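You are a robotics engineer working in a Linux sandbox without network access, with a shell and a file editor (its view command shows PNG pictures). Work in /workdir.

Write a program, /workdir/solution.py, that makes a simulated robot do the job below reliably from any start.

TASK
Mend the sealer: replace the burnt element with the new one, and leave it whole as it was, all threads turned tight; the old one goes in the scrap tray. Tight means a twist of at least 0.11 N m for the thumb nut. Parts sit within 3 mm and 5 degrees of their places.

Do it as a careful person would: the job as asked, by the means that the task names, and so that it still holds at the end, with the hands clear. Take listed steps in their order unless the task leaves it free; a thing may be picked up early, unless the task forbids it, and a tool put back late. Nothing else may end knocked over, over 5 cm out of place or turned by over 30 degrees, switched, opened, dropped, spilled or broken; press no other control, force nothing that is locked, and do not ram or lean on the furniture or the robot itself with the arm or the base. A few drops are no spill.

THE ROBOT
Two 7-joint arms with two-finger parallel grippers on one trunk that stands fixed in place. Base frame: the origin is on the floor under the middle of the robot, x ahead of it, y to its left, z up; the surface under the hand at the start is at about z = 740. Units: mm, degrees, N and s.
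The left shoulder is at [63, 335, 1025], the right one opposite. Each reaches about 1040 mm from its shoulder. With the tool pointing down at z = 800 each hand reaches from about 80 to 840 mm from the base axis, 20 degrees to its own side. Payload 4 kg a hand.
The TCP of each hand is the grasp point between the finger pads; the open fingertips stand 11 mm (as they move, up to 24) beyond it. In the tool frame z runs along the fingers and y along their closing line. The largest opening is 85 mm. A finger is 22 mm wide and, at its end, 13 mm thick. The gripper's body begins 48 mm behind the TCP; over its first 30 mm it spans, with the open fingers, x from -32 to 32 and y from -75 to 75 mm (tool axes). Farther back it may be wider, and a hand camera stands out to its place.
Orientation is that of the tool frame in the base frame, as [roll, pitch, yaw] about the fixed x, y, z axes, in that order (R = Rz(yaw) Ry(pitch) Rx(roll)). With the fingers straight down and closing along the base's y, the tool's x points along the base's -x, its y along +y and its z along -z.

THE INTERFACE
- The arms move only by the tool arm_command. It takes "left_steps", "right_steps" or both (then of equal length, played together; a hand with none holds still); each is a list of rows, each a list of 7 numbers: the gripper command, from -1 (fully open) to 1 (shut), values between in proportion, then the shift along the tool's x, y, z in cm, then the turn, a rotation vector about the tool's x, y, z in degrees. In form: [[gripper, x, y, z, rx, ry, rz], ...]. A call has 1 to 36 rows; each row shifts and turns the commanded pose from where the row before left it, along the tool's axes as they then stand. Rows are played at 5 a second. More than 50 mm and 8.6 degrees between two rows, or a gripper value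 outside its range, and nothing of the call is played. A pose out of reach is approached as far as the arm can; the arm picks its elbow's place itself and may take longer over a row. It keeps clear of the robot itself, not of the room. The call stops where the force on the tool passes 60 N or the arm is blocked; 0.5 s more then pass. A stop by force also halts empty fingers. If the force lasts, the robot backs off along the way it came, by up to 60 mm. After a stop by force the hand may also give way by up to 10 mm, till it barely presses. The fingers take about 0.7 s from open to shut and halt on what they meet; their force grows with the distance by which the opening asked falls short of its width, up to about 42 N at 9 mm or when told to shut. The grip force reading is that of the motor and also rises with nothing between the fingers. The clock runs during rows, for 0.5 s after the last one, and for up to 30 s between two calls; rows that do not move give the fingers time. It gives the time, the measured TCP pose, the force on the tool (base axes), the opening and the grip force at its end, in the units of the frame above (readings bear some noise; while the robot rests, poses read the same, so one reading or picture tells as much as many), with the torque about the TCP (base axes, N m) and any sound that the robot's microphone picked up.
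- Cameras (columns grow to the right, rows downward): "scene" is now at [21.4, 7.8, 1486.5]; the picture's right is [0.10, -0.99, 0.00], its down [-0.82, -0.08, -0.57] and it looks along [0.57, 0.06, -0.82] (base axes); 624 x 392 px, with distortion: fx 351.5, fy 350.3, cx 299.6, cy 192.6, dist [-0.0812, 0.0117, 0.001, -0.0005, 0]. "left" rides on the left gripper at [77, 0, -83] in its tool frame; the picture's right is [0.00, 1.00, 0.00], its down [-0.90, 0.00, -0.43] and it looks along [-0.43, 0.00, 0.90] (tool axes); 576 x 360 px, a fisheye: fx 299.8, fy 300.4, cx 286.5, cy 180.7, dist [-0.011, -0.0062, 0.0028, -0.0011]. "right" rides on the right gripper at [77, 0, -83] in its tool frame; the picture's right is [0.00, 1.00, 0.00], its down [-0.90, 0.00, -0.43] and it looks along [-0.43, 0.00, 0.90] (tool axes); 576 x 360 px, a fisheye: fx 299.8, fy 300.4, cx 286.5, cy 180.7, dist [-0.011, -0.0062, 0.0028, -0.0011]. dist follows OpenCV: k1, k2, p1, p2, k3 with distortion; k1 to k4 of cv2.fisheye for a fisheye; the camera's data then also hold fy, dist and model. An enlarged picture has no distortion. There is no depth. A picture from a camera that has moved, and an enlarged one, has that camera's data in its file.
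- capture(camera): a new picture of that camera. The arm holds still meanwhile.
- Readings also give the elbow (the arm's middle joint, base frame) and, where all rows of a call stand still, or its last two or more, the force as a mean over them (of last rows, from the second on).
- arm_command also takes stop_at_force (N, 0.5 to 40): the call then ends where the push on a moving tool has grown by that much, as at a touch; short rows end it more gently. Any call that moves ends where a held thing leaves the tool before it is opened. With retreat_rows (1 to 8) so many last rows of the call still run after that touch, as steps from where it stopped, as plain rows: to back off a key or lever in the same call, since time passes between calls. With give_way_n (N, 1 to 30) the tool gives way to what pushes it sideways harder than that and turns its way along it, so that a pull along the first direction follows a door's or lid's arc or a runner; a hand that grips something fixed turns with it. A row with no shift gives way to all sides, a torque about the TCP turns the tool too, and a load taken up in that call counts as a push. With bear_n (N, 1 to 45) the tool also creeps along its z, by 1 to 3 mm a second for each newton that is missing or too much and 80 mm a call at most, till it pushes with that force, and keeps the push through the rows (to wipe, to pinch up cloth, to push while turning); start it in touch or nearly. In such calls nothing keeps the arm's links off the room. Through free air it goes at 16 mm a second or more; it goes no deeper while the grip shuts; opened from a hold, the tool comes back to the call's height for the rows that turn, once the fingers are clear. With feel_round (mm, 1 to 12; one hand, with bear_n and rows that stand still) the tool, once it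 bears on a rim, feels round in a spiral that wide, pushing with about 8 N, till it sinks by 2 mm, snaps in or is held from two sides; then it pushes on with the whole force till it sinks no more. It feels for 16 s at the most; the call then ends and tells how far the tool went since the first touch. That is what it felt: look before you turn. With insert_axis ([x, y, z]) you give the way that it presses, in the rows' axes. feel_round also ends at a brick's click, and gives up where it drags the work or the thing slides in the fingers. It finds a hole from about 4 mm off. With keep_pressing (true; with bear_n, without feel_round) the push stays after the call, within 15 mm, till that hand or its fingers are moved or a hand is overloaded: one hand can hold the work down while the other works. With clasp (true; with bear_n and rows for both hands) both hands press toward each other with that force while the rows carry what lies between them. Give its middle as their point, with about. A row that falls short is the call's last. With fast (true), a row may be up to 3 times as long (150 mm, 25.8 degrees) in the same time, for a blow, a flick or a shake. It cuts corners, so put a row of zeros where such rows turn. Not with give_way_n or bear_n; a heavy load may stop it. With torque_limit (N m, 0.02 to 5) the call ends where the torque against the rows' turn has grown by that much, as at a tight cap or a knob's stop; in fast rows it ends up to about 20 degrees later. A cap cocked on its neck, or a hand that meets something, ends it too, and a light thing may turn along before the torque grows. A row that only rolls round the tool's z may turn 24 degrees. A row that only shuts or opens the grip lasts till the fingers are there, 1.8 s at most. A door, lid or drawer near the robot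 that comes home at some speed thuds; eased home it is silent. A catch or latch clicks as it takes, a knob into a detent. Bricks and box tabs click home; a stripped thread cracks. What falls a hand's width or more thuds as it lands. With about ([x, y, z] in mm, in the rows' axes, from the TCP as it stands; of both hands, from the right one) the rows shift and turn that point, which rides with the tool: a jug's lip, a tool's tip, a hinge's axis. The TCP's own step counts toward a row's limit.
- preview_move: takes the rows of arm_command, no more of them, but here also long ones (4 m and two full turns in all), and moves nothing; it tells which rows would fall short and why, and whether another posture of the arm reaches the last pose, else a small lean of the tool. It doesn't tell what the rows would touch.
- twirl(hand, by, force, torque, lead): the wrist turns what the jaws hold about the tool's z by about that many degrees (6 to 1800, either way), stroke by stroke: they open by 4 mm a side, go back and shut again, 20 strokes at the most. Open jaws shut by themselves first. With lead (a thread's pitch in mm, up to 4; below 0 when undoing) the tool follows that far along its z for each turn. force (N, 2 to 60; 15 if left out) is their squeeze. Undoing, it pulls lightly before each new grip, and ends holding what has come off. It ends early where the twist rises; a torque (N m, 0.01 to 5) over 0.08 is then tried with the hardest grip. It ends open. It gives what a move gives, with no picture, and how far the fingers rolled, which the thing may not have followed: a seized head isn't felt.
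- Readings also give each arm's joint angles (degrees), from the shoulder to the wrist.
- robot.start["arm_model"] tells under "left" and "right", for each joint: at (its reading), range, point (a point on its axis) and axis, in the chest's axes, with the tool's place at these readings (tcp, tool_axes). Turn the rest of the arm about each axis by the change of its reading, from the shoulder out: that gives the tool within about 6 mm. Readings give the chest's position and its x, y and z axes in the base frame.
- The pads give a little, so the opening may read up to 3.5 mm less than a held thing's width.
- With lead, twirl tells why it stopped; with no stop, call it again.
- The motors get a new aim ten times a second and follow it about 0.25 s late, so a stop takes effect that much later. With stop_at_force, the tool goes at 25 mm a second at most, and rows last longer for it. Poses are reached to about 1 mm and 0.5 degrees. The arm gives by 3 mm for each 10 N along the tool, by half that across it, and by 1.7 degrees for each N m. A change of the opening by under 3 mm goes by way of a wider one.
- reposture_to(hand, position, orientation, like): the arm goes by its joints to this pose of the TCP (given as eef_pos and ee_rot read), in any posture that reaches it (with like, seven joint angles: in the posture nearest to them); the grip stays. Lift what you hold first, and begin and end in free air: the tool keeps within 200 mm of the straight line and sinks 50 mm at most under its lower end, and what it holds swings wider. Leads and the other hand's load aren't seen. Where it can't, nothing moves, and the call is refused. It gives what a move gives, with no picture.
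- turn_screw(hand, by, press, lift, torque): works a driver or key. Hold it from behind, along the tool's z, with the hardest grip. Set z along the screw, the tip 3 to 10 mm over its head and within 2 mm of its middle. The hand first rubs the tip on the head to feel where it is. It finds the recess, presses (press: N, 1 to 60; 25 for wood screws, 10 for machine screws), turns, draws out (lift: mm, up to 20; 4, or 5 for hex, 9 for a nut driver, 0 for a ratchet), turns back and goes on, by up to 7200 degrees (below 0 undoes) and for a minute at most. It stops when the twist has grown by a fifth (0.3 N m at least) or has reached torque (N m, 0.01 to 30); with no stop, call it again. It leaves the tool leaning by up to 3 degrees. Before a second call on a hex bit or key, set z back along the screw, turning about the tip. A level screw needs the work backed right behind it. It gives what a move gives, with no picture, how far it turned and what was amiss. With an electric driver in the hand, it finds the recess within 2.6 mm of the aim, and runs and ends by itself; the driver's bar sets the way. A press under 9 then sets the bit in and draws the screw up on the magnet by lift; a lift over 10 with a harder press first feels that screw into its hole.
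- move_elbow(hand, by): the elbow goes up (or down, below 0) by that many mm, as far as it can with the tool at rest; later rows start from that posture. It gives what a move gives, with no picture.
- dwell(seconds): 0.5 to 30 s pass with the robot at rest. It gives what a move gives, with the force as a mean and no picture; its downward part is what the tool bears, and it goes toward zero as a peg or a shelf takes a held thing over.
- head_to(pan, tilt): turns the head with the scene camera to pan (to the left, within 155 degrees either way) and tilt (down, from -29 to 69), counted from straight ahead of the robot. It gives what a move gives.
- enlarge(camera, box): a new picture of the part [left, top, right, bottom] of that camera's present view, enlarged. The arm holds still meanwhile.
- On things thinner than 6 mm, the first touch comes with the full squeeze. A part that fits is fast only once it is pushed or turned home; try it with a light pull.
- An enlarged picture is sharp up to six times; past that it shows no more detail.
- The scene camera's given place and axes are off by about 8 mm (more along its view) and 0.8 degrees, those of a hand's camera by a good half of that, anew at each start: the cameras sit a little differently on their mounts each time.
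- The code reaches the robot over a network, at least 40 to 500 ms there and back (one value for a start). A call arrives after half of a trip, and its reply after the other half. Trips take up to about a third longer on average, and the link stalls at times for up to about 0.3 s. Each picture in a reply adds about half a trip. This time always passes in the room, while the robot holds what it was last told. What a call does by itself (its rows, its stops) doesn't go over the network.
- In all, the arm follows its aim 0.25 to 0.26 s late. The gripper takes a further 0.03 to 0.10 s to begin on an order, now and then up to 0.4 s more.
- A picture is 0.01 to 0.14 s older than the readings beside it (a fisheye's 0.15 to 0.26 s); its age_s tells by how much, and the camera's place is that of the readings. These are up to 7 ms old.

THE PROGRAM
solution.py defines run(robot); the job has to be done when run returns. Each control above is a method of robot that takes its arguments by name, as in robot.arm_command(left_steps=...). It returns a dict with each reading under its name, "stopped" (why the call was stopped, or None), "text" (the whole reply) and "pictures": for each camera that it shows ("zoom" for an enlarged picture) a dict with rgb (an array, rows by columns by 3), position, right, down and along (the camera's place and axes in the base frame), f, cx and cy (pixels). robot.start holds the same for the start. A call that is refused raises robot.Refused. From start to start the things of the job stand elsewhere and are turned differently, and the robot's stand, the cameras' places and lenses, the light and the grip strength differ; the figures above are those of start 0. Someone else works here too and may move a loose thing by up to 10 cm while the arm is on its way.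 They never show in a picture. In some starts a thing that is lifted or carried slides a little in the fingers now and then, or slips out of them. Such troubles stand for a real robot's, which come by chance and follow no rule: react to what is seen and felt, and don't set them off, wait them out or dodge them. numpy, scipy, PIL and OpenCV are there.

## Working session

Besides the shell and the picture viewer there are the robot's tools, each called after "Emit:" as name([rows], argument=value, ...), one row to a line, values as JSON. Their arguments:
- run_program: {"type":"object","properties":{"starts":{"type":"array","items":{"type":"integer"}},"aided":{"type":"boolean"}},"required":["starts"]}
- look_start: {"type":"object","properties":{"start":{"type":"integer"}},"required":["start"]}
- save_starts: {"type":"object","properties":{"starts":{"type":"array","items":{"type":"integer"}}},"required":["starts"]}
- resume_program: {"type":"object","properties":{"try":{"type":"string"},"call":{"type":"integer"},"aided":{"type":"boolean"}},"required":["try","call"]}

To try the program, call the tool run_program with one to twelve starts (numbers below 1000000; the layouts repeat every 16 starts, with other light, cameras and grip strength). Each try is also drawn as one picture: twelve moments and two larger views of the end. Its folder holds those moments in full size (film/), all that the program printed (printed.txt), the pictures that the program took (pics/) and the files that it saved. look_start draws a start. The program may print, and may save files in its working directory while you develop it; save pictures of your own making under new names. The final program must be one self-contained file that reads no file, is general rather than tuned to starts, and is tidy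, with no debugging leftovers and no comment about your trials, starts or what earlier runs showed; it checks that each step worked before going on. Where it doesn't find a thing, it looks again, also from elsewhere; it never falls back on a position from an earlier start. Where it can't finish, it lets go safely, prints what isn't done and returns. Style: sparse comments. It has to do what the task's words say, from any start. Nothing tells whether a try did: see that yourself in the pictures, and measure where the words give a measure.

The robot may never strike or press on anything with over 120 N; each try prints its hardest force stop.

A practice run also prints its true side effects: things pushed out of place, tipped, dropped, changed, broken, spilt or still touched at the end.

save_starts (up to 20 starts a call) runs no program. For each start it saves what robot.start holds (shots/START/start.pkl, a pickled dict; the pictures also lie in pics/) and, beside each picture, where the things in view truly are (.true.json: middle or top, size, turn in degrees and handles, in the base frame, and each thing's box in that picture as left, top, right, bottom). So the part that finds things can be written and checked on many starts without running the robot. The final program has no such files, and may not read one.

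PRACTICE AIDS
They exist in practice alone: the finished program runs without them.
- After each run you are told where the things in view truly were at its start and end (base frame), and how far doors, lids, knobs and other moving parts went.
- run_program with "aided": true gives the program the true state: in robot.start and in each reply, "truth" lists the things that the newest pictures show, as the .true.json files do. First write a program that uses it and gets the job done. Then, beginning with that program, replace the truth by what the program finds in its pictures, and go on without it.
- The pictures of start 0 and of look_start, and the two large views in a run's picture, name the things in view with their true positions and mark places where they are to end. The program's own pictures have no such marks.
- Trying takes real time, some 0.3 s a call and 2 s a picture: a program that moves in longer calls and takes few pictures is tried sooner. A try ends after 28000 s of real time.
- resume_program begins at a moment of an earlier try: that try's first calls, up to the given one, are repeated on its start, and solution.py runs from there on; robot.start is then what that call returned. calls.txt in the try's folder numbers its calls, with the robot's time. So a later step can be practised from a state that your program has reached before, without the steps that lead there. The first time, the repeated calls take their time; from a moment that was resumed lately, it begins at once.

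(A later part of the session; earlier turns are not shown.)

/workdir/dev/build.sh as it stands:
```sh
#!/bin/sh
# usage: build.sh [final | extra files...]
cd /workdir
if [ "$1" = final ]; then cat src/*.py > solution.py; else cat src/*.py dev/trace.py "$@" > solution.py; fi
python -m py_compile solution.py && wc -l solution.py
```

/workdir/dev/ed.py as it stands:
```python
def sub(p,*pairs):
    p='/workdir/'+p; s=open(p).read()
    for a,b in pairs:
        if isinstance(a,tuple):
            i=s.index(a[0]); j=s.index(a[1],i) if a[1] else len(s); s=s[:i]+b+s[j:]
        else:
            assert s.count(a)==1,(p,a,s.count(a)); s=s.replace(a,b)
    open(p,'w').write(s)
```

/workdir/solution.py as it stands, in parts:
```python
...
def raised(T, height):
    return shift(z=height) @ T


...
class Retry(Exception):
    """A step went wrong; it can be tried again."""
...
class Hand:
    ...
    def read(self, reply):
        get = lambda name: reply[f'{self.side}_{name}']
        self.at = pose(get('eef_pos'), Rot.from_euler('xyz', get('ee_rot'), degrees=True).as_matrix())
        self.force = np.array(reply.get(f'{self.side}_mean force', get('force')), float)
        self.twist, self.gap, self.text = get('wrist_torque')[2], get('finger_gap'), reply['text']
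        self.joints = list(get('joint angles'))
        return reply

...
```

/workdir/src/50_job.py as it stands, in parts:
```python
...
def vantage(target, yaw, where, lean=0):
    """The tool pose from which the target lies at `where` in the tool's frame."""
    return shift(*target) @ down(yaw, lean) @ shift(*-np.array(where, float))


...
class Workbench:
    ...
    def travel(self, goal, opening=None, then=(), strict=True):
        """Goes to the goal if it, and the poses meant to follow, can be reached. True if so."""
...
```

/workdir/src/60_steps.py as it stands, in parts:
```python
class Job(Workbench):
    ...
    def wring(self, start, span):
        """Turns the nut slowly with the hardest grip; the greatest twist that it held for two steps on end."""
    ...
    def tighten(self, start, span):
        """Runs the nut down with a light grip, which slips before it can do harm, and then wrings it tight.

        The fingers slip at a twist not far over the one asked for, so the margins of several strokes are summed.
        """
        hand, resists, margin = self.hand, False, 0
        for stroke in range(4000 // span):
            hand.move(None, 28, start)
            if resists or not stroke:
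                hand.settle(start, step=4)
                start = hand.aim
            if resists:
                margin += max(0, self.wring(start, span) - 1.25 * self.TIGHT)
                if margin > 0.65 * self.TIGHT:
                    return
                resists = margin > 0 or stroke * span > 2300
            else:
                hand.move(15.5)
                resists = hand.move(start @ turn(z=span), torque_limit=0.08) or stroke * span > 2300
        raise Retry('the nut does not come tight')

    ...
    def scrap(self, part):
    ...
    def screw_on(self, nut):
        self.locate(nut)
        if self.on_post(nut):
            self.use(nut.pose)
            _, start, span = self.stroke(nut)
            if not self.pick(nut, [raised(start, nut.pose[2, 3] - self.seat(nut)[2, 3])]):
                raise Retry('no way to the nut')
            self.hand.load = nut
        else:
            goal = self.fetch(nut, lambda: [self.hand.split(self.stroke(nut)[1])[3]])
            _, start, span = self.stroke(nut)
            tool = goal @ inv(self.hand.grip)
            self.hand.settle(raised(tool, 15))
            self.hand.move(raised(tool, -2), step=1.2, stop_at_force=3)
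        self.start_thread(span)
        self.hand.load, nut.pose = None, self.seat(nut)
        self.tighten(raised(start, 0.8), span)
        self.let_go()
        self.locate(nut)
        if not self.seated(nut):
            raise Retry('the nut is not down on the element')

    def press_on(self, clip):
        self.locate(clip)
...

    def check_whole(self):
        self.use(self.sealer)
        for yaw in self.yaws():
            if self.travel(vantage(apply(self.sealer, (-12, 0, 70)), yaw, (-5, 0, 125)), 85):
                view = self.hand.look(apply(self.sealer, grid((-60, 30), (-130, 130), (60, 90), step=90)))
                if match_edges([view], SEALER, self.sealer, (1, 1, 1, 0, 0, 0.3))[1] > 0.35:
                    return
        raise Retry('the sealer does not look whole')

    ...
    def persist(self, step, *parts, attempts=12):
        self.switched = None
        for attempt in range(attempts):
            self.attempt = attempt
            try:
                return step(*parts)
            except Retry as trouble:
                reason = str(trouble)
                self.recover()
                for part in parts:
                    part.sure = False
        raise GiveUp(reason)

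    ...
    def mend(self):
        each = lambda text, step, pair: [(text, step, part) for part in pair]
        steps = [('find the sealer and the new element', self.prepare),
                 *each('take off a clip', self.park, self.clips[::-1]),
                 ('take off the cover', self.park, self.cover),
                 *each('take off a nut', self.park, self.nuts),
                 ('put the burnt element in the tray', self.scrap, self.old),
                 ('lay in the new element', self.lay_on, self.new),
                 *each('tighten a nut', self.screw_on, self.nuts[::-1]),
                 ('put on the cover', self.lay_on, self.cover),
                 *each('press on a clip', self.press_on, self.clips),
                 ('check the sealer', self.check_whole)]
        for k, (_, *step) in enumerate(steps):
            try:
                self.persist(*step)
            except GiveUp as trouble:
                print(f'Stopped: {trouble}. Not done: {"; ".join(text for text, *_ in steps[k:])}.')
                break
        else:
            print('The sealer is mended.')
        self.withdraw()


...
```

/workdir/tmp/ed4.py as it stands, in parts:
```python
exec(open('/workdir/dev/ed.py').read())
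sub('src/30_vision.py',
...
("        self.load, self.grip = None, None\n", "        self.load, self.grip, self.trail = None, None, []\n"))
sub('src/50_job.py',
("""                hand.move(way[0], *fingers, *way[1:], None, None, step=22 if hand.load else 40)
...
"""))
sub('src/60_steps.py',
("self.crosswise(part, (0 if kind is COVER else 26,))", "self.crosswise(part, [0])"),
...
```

Emit:
run_program(starts=[100,101,102,103,104,105,106,107,108,109,110,111])

```text
start 100: the program ran to its end; ended at 1378 s after 620 calls; force stops 0; side effects: none; picture: runs/021_start100/film.png
truly, at the start (base frame, mm): new element middle [435.0, 75.0, 756.0], turned -90.0 degrees; element cover middle [622.0, -110.0, 805.0], turned -90.0 degrees; thumb nut middle [634.0, -6.0, 818.0], turned -90.0 degrees; cover clip middle [609.0, -60.0, 810.0], turned -90.0 degrees; thumb nut middle [634.0, -214.0, 818.0], turned -90.0 degrees; cover clip middle [609.0, -160.0, 810.0], turned -90.0 degrees; burnt element middle [634.0, -110.0, 808.0], turned -90.0 degrees; scrap tray top [435.0, -255.0, 744.0], turned -90.0 degrees
truly, at the end (base frame, mm): new element middle [634.0, -109.0, 808.0], turned -90.0 degrees; element cover middle [623.0, -111.0, 805.0], turned -90.0 degrees; thumb nut middle [634.0, -6.0, 818.0], turned 17.0 degrees; cover clip middle [609.0, -60.0, 810.0], turned -90.0 degrees; thumb nut middle [634.0, -214.0, 818.0], turned -106.0 degrees; cover clip middle [609.0, -160.0, 810.0], turned -90.0 degrees; burnt element middle [433.0, -256.0, 746.0], turned -90.0 degrees; scrap tray top [435.0, -255.0, 744.0], turned -90.0 degrees
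The sealer is mended.

start 101: the program ran to its end; ended at 1176 s after 632 calls; force stops 0; side effects: none; picture: runs/021_start101/film.png
truly, at the start (base frame, mm): new element middle [435.0, 225.0, 756.0], turned -90.0 degrees; element cover middle [622.0, 40.0, 805.0], turned -90.0 degrees; thumb nut middle [634.0, 144.0, 818.0], turned -90.0 degrees; cover clip middle [609.0, 90.0, 810.0], turned -90.0 degrees; thumb nut middle [634.0, -64.0, 818.0], turned -90.0 degrees; cover clip middle [609.0, -10.0, 810.0], turned -90.0 degrees; burnt element middle [634.0, 40.0, 808.0], turned -90.0 degrees; scrap tray top [435.0, -105.0, 744.0], turned -90.0 degrees; scrap tray middle [435.0, -105.0, 752.0], turned -90.0 degrees
truly, at the end (base frame, mm): new element middle [634.0, 41.0, 808.0], turned -90.0 degrees; element cover middle [622.0, 40.0, 805.0], turned -90.0 degrees; thumb nut middle [634.0, 144.0, 818.0], turned 155.0 degrees; cover clip middle [609.0, 90.0, 810.0], turned -90.0 degrees; thumb nut middle [634.0, -64.0, 818.0], turned 135.0 degrees; cover clip middle [609.0, -10.0, 810.0], turned -90.0 degrees; burnt element middle [435.0, -106.0, 746.0], turned -90.0 degrees; scrap tray top [436.0, -105.0, 744.0], turned -90.0 degrees
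The sealer is mended.

start 102: the program ran to its end; ended at 1494 s after 610 calls; force stops 0; side effects: none; picture: runs/021_start102/film.png
truly, at the start (base frame, mm): new element middle [335.0, 225.0, 756.0], turned -90.0 degrees; element cover middle [522.0, 40.0, 805.0], turned -90.0 degrees; thumb nut middle [534.0, 144.0, 818.0], turned -90.0 degrees; cover clip middle [509.0, 90.0, 810.0], turned -90.0 degrees; thumb nut middle [534.0, -64.0, 818.0], turned -90.0 degrees; cover clip middle [509.0, -10.0, 810.0], turned -90.0 degrees; burnt element middle [534.0, 40.0, 808.0], turned -90.0 degrees; scrap tray top [335.0, -105.0, 744.0], turned -90.0 degrees; scrap tray middle [335.0, -105.0, 752.0], turned -90.0 degrees; leaflet middle [776.0, -7.0, 873.0], turned -102.0 degrees
truly, at the end (base frame, mm): new element middle [535.0, 40.0, 808.0], turned -90.0 degrees; element cover middle [523.0, 39.0, 805.0], turned -90.0 degrees; thumb nut middle [534.0, 144.0, 818.0], turned -106.0 degrees; cover clip middle [509.0, 90.0, 810.0], turned -90.0 degrees; thumb nut middle [534.0, -64.0, 818.0], turned -55.0 degrees; cover clip middle [509.0, -10.0, 810.0], turned 91.0 degrees; burnt element middle [335.0, -107.0, 746.0], turned -90.0 degrees; scrap tray top [335.0, -105.0, 744.0], turned -90.0 degrees; hardboard flange middle [375.0, 540.0, 761.0], turned -90.0 degrees; clear pack middle [385.0, -700.0, 818.0], turned -90.0 degrees; chopstick bundle middle [424.0, -474.0, 752.0], turned -90.0 degrees; chopstick bundle middle [435.0, -528.0, 752.0], turned -91.0 degrees
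The sealer is mended.

start 103: the program ran to its end; ended at 1348 s after 638 calls; force stops 0; side effects: none; picture: runs/021_start103/film.png
truly, at the start (base frame, mm): new element middle [435.0, 125.0, 756.0], turned -90.0 degrees; element cover middle [622.0, -60.0, 805.0], turned -90.0 degrees; thumb nut middle [634.0, 44.0, 818.0], turned -90.0 degrees; cover clip middle [609.0, -10.0, 810.0], turned -90.0 degrees; thumb nut middle [634.0, -164.0, 818.0], turned -90.0 degrees; cover clip middle [609.0, -110.0, 810.0], turned -90.0 degrees; burnt element middle [634.0, -60.0, 808.0], turned -90.0 degrees; scrap tray top [435.0, -205.0, 744.0], turned -90.0 degrees; scrap tray middle [435.0, -205.0, 752.0], turned -90.0 degrees
truly, at the end (base frame, mm): new element middle [634.0, -60.0, 808.0], turned -90.0 degrees; element cover middle [623.0, -61.0, 805.0], turned -90.0 degrees; thumb nut middle [634.0, 44.0, 818.0], turned -16.0 degrees; cover clip middle [609.0, -10.0, 810.0], turned -90.0 degrees; thumb nut middle [634.0, -164.0, 818.0], turned 73.0 degrees; cover clip middle [609.0, -110.0, 810.0], turned -90.0 degrees; burnt element middle [437.0, -207.0, 746.0], turned -90.0 degrees; scrap tray top [435.0, -205.0, 744.0], turned -90.0 degrees
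The sealer is mended.

start 104: the program ran to its end; ended at 1186 s after 613 calls; force stops 0; side effects: none; picture: runs/021_start104/film.png
truly, at the start (base frame, mm): new element middle [335.0, 125.0, 756.0], turned -90.0 degrees; element cover middle [522.0, -60.0, 805.0], turned -90.0 degrees; thumb nut middle [534.0, 44.0, 818.0], turned -90.0 degrees; cover clip middle [509.0, -10.0, 810.0], turned -90.0 degrees; thumb nut middle [534.0, -164.0, 818.0], turned -90.0 degrees; cover clip middle [509.0, -110.0, 810.0], turned -90.0 degrees; burnt element middle [534.0, -60.0, 808.0], turned -90.0 degrees; scrap tray top [335.0, -205.0, 744.0], turned -90.0 degrees
truly, at the end (base frame, mm): new element middle [534.0, -61.0, 808.0], turned -90.0 degrees; element cover middle [523.0, -61.0, 805.0], turned -90.0 degrees; thumb nut middle [534.0, 44.0, 818.0], turned -68.0 degrees; cover clip middle [509.0, -10.0, 810.0], turned -90.0 degrees; thumb nut middle [534.0, -164.0, 818.0], turned -112.0 degrees; cover clip middle [509.0, -110.0, 810.0], turned -90.0 degrees; burnt element middle [332.0, -207.0, 746.0], turned -90.0 degrees; scrap tray top [336.0, -205.0, 744.0], turned -90.0 degrees; hardboard flange middle [375.0, 440.0, 761.0], turned -90.0 degrees; chopstick bundle middle [424.0, -458.0, 752.0], turned -89.0 degrees; chopstick bundle middle [433.0, -514.0, 752.0], turned -91.0 degrees; chopstick bundle middle [424.0, -574.0, 752.0], turned -90.0 degrees
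The sealer is mended.

start 105: the program ran to its end; ended at 1232 s after 644 calls; force stops 0; side effects: none; picture: runs/021_start105/film.png
truly, at the start (base frame, mm): new element middle [285.0, 125.0, 756.0], turned -90.0 degrees; element cover middle [472.0, -60.0, 805.0], turned -90.0 degrees; thumb nut middle [484.0, 44.0, 818.0], turned -90.0 degrees; cover clip middle [459.0, -10.0, 810.0], turned -90.0 degrees; thumb nut middle [484.0, -164.0, 818.0], turned -90.0 degrees; cover clip middle [459.0, -110.0, 810.0], turned -90.0 degrees; burnt element middle [484.0, -60.0, 808.0], turned -90.0 degrees; scrap tray top [285.0, -205.0, 744.0], turned -90.0 degrees; scrap tray middle [285.0, -205.0, 752.0], turned -90.0 degrees; leaflet middle [706.0, -47.0, 873.0], turned -95.0 degrees
truly, at the end (base frame, mm): new element middle [484.0, -59.0, 808.0], turned -90.0 degrees; element cover middle [473.0, -60.0, 805.0], turned -90.0 degrees; thumb nut middle [484.0, 44.0, 818.0], turned -61.0 degrees; cover clip middle [459.0, -10.0, 810.0], turned -89.0 degrees; thumb nut middle [484.0, -164.0, 818.0], turned -111.0 degrees; cover clip middle [459.0, -110.0, 810.0], turned -90.0 degrees; burnt element middle [282.0, -206.0, 746.0], turned -90.0 degrees; scrap tray top [285.0, -205.0, 744.0], turned -90.0 degrees; hardboard flange middle [325.0, 440.0, 761.0], turned -90.0 degrees; chopstick bundle middle [374.0, -458.0, 752.0], turned -89.0 degrees; chopstick bundle middle [383.0, -514.0, 752.0], turned -91.0 degrees; chopstick bundle middle [374.0, -574.0, 752.0], turned -90.0 degrees; chopstick bundle middle [385.0, -628.0, 752.0], turned -91.0 degrees
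The sealer is mended.

start 106: the program ran to its end; ended at 1391 s after 616 calls; force stops 0; side effects: none; picture: runs/021_start106/film.png
truly, at the start (base frame, mm): new element middle [335.0, 175.0, 756.0], turned -90.0 degrees; element cover middle [522.0, -10.0, 805.0], turned -90.0 degrees; thumb nut middle [534.0, 94.0, 818.0], turned -90.0 degrees; cover clip middle [509.0, 40.0, 810.0], turned -90.0 degrees; thumb nut middle [534.0, -114.0, 818.0], turned -90.0 degrees; cover clip middle [509.0, -60.0, 810.0], turned -90.0 degrees; burnt element middle [534.0, -10.0, 808.0], turned -90.0 degrees; scrap tray top [335.0, -155.0, 744.0], turned -90.0 degrees; scrap tray middle [335.0, -155.0, 752.0], turned -90.0 degrees
truly, at the end (base frame, mm): new element middle [534.0, -11.0, 808.0], turned -90.0 degrees; element cover middle [523.0, -11.0, 805.0], turned -90.0 degrees; thumb nut middle [534.0, 94.0, 818.0], turned 147.0 degrees; cover clip middle [509.0, 40.0, 810.0], turned -90.0 degrees; thumb nut middle [534.0, -114.0, 818.0], turned 74.0 degrees; cover clip middle [509.0, -60.0, 810.0], turned -90.0 degrees; burnt element middle [333.0, -157.0, 746.0], turned -90.0 degrees; scrap tray top [335.0, -155.0, 744.0], turned -90.0 degrees; hardboard flange middle [375.0, 490.0, 761.0], turned -90.0 degrees; chopstick bundle middle [424.0, -524.0, 752.0], turned -90.0 degrees
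The sealer is mended.

start 107: the program ran to its end; ended at 1387 s after 622 calls; force stops 0; side effects: none; picture: runs/021_start107/film.png
truly, at the start (base frame, mm): new element middle [385.0, 125.0, 756.0], turned -90.0 degrees; element cover middle [572.0, -60.0, 805.0], turned -90.0 degrees; thumb nut middle [584.0, 44.0, 818.0], turned -90.0 degrees; cover clip middle [559.0, -10.0, 810.0], turned -90.0 degrees; thumb nut middle [584.0, -164.0, 818.0], turned -90.0 degrees; cover clip middle [559.0, -110.0, 810.0], turned -90.0 degrees; burnt element middle [584.0, -60.0, 808.0], turned -90.0 degrees; scrap tray top [385.0, -205.0, 744.0], turned -90.0 degrees; scrap tray middle [385.0, -205.0, 752.0], turned -90.0 degrees
truly, at the end (base frame, mm): new element middle [585.0, -60.0, 808.0], turned -90.0 degrees; element cover middle [572.0, -61.0, 805.0], turned -90.0 degrees; thumb nut middle [584.0, 44.0, 818.0], turned -11.0 degrees; cover clip middle [559.0, -10.0, 810.0], turned -90.0 degrees; thumb nut middle [584.0, -164.0, 818.0], turned 74.0 degrees; cover clip middle [559.0, -110.0, 810.0], turned -89.0 degrees; burnt element middle [381.0, -205.0, 746.0], turned -91.0 degrees; scrap tray top [385.0, -205.0, 744.0], turned -90.0 degrees; hardboard flange middle [425.0, 440.0, 761.0], turned -90.0 degrees
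The sealer is mended.

start 108: the program ran to its end; ended at 1317 s after 679 calls; force stops 0; side effects: none; picture: runs/021_start108/film.png
truly, at the start (base frame, mm): new element middle [435.0, 175.0, 756.0], turned -90.0 degrees; element cover middle [622.0, -10.0, 805.0], turned -90.0 degrees; thumb nut middle [634.0, 94.0, 818.0], turned -90.0 degrees; cover clip middle [609.0, 40.0, 810.0], turned -90.0 degrees; thumb nut middle [634.0, -114.0, 818.0], turned -90.0 degrees; cover clip middle [609.0, -60.0, 810.0], turned -90.0 degrees; burnt element middle [634.0, -10.0, 808.0], turned -90.0 degrees; scrap tray top [435.0, -155.0, 744.0], turned -90.0 degrees; scrap tray middle [435.0, -155.0, 752.0], turned -90.0 degrees; chopstick bundle middle [524.0, -408.0, 752.0], turned -89.0 degrees
truly, at the end (base frame, mm): new element middle [634.0, -10.0, 808.0], turned -90.0 degrees; element cover middle [622.0, -11.0, 805.0], turned -90.0 degrees; thumb nut middle [634.0, 94.0, 818.0], turned -124.0 degrees; cover clip middle [609.0, 40.0, 810.0], turned -90.0 degrees; thumb nut middle [634.0, -114.0, 818.0], turned 79.0 degrees; cover clip middle [609.0, -60.0, 810.0], turned -90.0 degrees; burnt element middle [436.0, -156.0, 746.0], turned -90.0 degrees; scrap tray top [435.0, -155.0, 744.0], turned -90.0 degrees
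The sealer is mended.

start 109: the program ran to its end; ended at 1421 s after 625 calls; force stops 0; side effects: none; picture: runs/021_start109/film.png
truly, at the start (base frame, mm): new element middle [435.0, 125.0, 756.0], turned -90.0 degrees; element cover middle [622.0, -60.0, 805.0], turned -90.0 degrees; thumb nut middle [634.0, 44.0, 818.0], turned -90.0 degrees; cover clip middle [609.0, -10.0, 810.0], turned -90.0 degrees; thumb nut middle [634.0, -164.0, 818.0], turned -90.0 degrees; cover clip middle [609.0, -110.0, 810.0], turned -90.0 degrees; burnt element middle [634.0, -60.0, 808.0], turned -90.0 degrees; scrap tray top [435.0, -205.0, 744.0], turned -90.0 degrees; scrap tray middle [435.0, -205.0, 752.0], turned -90.0 degrees; hardboard flange middle [475.0, 440.0, 761.0], turned -90.0 degrees
truly, at the end (base frame, mm): new element middle [635.0, -61.0, 808.0], turned -90.0 degrees; element cover middle [623.0, -61.0, 805.0], turned -90.0 degrees; thumb nut middle [634.0, 44.0, 818.0], turned -105.0 degrees; cover clip middle [609.0, -10.0, 810.0], turned -90.0 degrees; thumb nut middle [634.0, -164.0, 818.0], turned 139.0 degrees; cover clip middle [609.0, -110.0, 810.0], turned -90.0 degrees; burnt element middle [436.0, -207.0, 746.0], turned -88.0 degrees; scrap tray top [435.0, -205.0, 744.0], turned -90.0 degrees
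The sealer is mended.

start 110: the program ran to its end; ended at 1143 s after 613 calls; force stops 0; side effects: none; picture: runs/021_start110/film.png
truly, at the start (base frame, mm): new element middle [385.0, 275.0, 756.0], turned -90.0 degrees; element cover middle [572.0, 90.0, 805.0], turned -90.0 degrees; thumb nut middle [584.0, 194.0, 818.0], turned -90.0 degrees; cover clip middle [559.0, 140.0, 810.0], turned -90.0 degrees; thumb nut middle [584.0, -14.0, 818.0], turned -90.0 degrees; cover clip middle [559.0, 40.0, 810.0], turned -90.0 degrees; burnt element middle [584.0, 90.0, 808.0], turned -90.0 degrees; scrap tray top [385.0, -55.0, 744.0], turned -90.0 degrees; scrap tray middle [385.0, -55.0, 752.0], turned -90.0 degrees; chopstick bundle middle [474.0, -308.0, 752.0], turned -89.0 degrees
truly, at the end (base frame, mm): new element middle [584.0, 91.0, 808.0], turned -90.0 degrees; element cover middle [572.0, 89.0, 805.0], turned -90.0 degrees; thumb nut middle [584.0, 194.0, 818.0], turned 74.0 degrees; cover clip middle [559.0, 140.0, 810.0], turned -90.0 degrees; thumb nut middle [584.0, -14.0, 818.0], turned 119.0 degrees; cover clip middle [559.0, 40.0, 810.0], turned -90.0 degrees; burnt element middle [381.0, -56.0, 746.0], turned -90.0 degrees; scrap tray top [385.0, -55.0, 744.0], turned -90.0 degrees; clear pack middle [435.0, -650.0, 818.0], turned -90.0 degrees; hardboard flange middle [425.0, 590.0, 761.0], turned -90.0 degrees
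The sealer is mended.

start 111: the program ran to its end; ended at 1340 s after 710 calls; force stops 0; side effects: none; picture: runs/021_start111/film.png
truly, at the start (base frame, mm): new element middle [435.0, 225.0, 756.0], turned -90.0 degrees; element cover middle [622.0, 40.0, 805.0], turned -90.0 degrees; thumb nut middle [634.0, 144.0, 818.0], turned -90.0 degrees; cover clip middle [609.0, 90.0, 810.0], turned -90.0 degrees; thumb nut middle [634.0, -64.0, 818.0], turned -90.0 degrees; cover clip middle [609.0, -10.0, 810.0], turned -90.0 degrees; burnt element middle [634.0, 40.0, 808.0], turned -90.0 degrees; scrap tray top [435.0, -105.0, 744.0], turned -90.0 degrees; scrap tray middle [435.0, -105.0, 752.0], turned -90.0 degrees; chopstick bundle middle [524.0, -358.0, 752.0], turned -89.0 degrees
truly, at the end (base frame, mm): new element middle [634.0, 39.0, 808.0], turned -90.0 degrees; element cover middle [622.0, 39.0, 805.0], turned -90.0 degrees; thumb nut middle [634.0, 144.0, 818.0], turned -21.0 degrees; cover clip middle [609.0, 90.0, 810.0], turned -90.0 degrees; thumb nut middle [634.0, -64.0, 818.0], turned 146.0 degrees; cover clip middle [609.0, -10.0, 810.0], turned -114.0 degrees; burnt element middle [433.0, -106.0, 746.0], turned -91.0 degrees; scrap tray top [435.0, -105.0, 744.0], turned -90.0 degrees
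The sealer is mended.
```

```bash
cd /workdir; cp solution.py tmp/final_021.py; ls runs/021_start100; head -c 900 runs/021_start100/calls.txt; echo; sed -n 420,426p runs/021_start100/calls.txt | cut -c1-300; ls runs/021_start100/pics | head -5; ls runs/021_start100/film
```

```text
calls.txt
film
film.png
pics
printed.txt
solution.py
1 4.7 s arm_command
2 6.9 s arm_command
3 7.3 s capture
4 9.3 s preview_move
5 12.1 s arm_command
6 12.5 s enlarge
7 13.3 s preview_move
8 21.4 s arm_command
9 23.1 s arm_command
10 23.5 s enlarge
11 24.3 s preview_move
12 28.3 s arm_command
13 28.7 s enlarge
14 29.4 s preview_move
15 33.5 s arm_command
16 33.9 s enlarge
17 34.6 s preview_move
18 38.9 s arm_command
19 39.2 s enlarge
20 40.5 s preview_move
21 43.4 s arm_command
22 48.3 s arm_command
23 48.6 s preview_move
24 53.9 s arm_command
25 54.2 s preview_move
26 56.9 s arm_command
27 57.2 s enlarge
28 57.9 s preview_move
29 66.0 s arm_command
30 66.4 s enlarge
31 67.2 s preview_move
32 71.2 s arm_command
33 71.6 s enlarge
34 72.3 s preview_move
35 76.3 s arm_command
36 76.7 s enlarge
37 77.3 s preview_move
38 81.4 s arm_command
39 81.8 s enlarge
40 83.0 s preview_move
41 85.6 s arm_command
42 85.9 s capture
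43 86.9 s preview_move
4
420 1011.0 s arm_command
421 1012.3 s arm_command
422 1013.6 s arm_command
423 1015.2 s arm_command
424 1016.5 s arm_command
425 1017.8 s arm_command
426 1019.1 s arm_command
000_left.json
000_left.png
000_right.json
000_right.png
000_scene.json
00_0s.png
01_40s.png
02_83s.png
03_148s.png
04_216s.png
05_313s.png
06_446s.png
07_626s.png
08_821s.png
09_1011s.png
10_1186s.png
11_1378s.png
```

View /workdir/runs/021_start111/film.png

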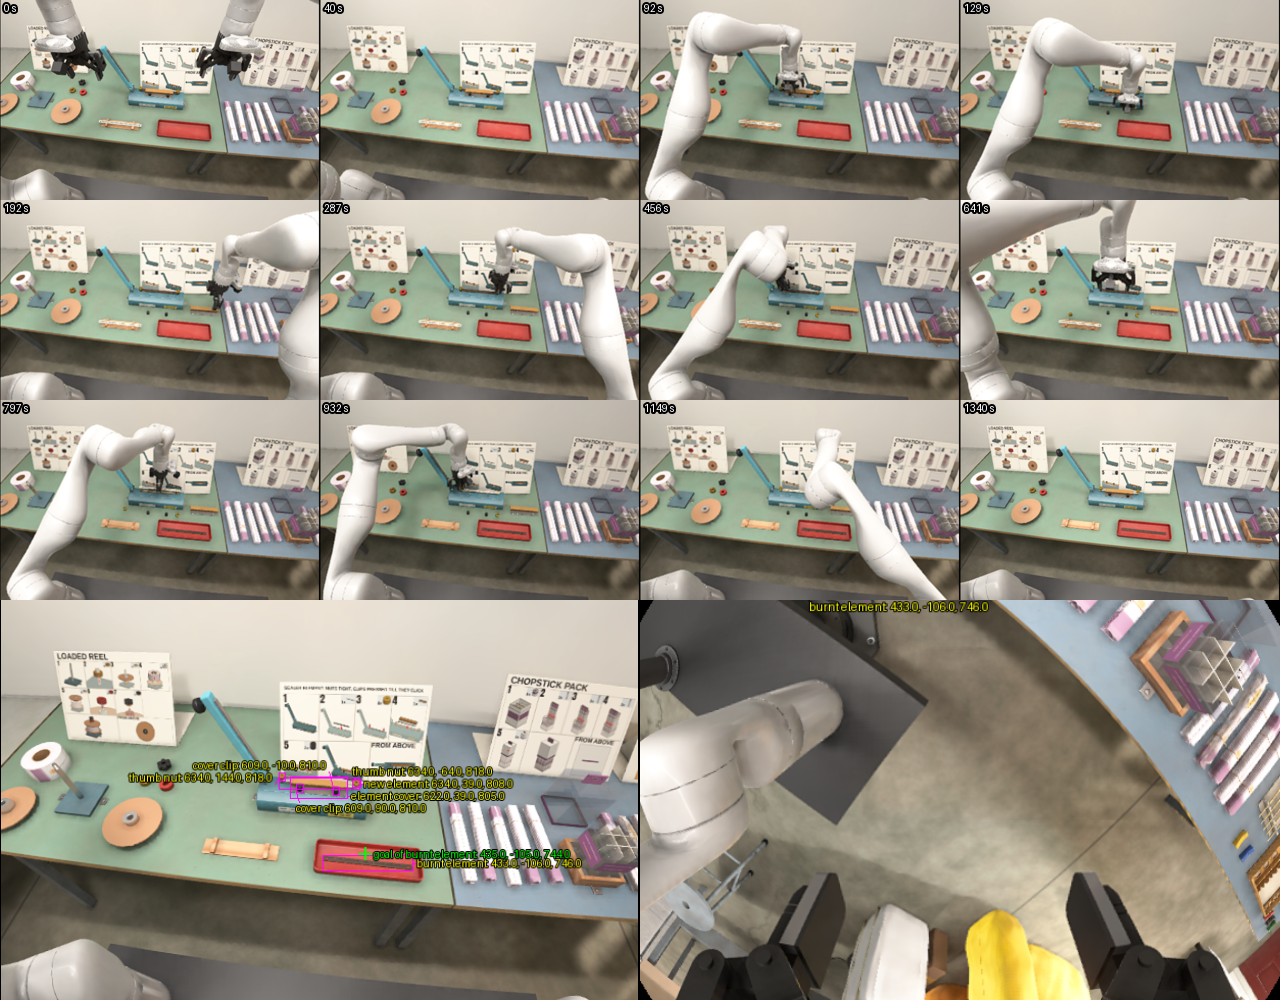

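```bash
cd /workdir; rm -rf tmp/src_021; cp -r src tmp/src_021; python - <<'E'
exec(open('/workdir/dev/ed.py').read())
sub('src/60_steps.py',
("""which slips before it can do harm, and then wrings it tight.

        The fingers slip""","""which slips before it can do harm, and then wrings it tight.

        Returns the twist that it held. The fingers slip"""),
("Returns the twist that it held. The fingers slip at a twist not far over the one asked for, so the margins of several strokes are summed.",
 "Returns the twist that it held. The fingers slip at little more than is asked, so the strokes' margins are summed."),
("hand, resists, margin = self.hand, False, 0","hand, resists, twists = self.hand, False, []"),
("""                margin += max(0, self.wring(start, span) - 1.25 * self.TIGHT)
                if margin > 0.65 * self.TIGHT:
                    return
""","""                twists.append(self.wring(start, span))
                margin = sum(max(0, twist - 1.25 * self.TIGHT) for twist in twists)
                if margin > 0.65 * self.TIGHT:
                    return max(twists)
"""),
("        self.tighten(raised(start, 0.8), span)\n","        twist = self.tighten(raised(start, 0.8), span)\n"),
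("""            raise Retry('the nut is not down on the element')
""","""            raise Retry('the nut is not down on the element')
        print(f'A thumb nut is tight at {twist:.2f} N m.')
"""),
("""    def check_whole(self):
""","""    def check_whole(self):
        self.old.sure = False
        self.scrap(self.old)
"""),
("('check the sealer', self.check_whole)","('check the tray and the sealer', self.check_whole)"),
("""                reason = str(trouble)
""","""                reason = str(trouble)
                print(f'Trouble: {reason}.')
"""))
E
dev/build.sh final; awk 'length>128' solution.py; diff tmp/final_021.py solution.py
```

```text
1659 solution.py
                goal = nearer @ self.sealer @ vantage((-12, 0, 70), yaw + more, (-5, 0, height + 4 * self.attempt), lean * share)
1347c1347
<         The fingers slip at a twist not far over the one asked for, so the margins of several strokes are summed.
---
>         Returns the twist that it held. The fingers slip at little more than is asked, so the strokes' margins are summed.
1349c1349
<         hand, resists, margin = self.hand, False, 0
---
>         hand, resists, twists = self.hand, False, []
1356c1356,1357
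<                 margin += max(0, self.wring(start, span) - 1.25 * self.TIGHT)
---
>                 twists.append(self.wring(start, span))
>                 margin = sum(max(0, twist - 1.25 * self.TIGHT) for twist in twists)
1358c1359
<                     return
---
>                     return max(twists)
1538c1539
<         self.tighten(raised(start, 0.8), span)
---
>         twist = self.tighten(raised(start, 0.8), span)
1542a1544
>         print(f'A thumb nut is tight at {twist:.2f} N m.')
1566a1569,1570
>         self.old.sure = False
>         self.scrap(self.old)
1605a1610
>                 print(f'Trouble: {reason}.')
1641c1646
<                  ('check the sealer', self.check_whole)]
---
>                  ('check the tray and the sealer', self.check_whole)]
```

```bash
cd /workdir; python - <<'E'
exec(open('/workdir/dev/ed.py').read())
sub('src/50_job.py',("""                goal = nearer @ self.sealer @ vantage((-12, 0, 70), yaw + more, (-5, 0, height + 4 * self.attempt), lean * share)
                if self.travel(goal, 85):
""","""                goal = vantage((-12, 0, 70), yaw + more, (-5, 0, height + 4 * self.attempt), lean * share)
                if self.travel(nearer @ self.sealer @ goal, 85):
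"""))
E
dev/build.sh final; cp solution.py tmp/final_022.py
```

```text
1659 solution.py
```

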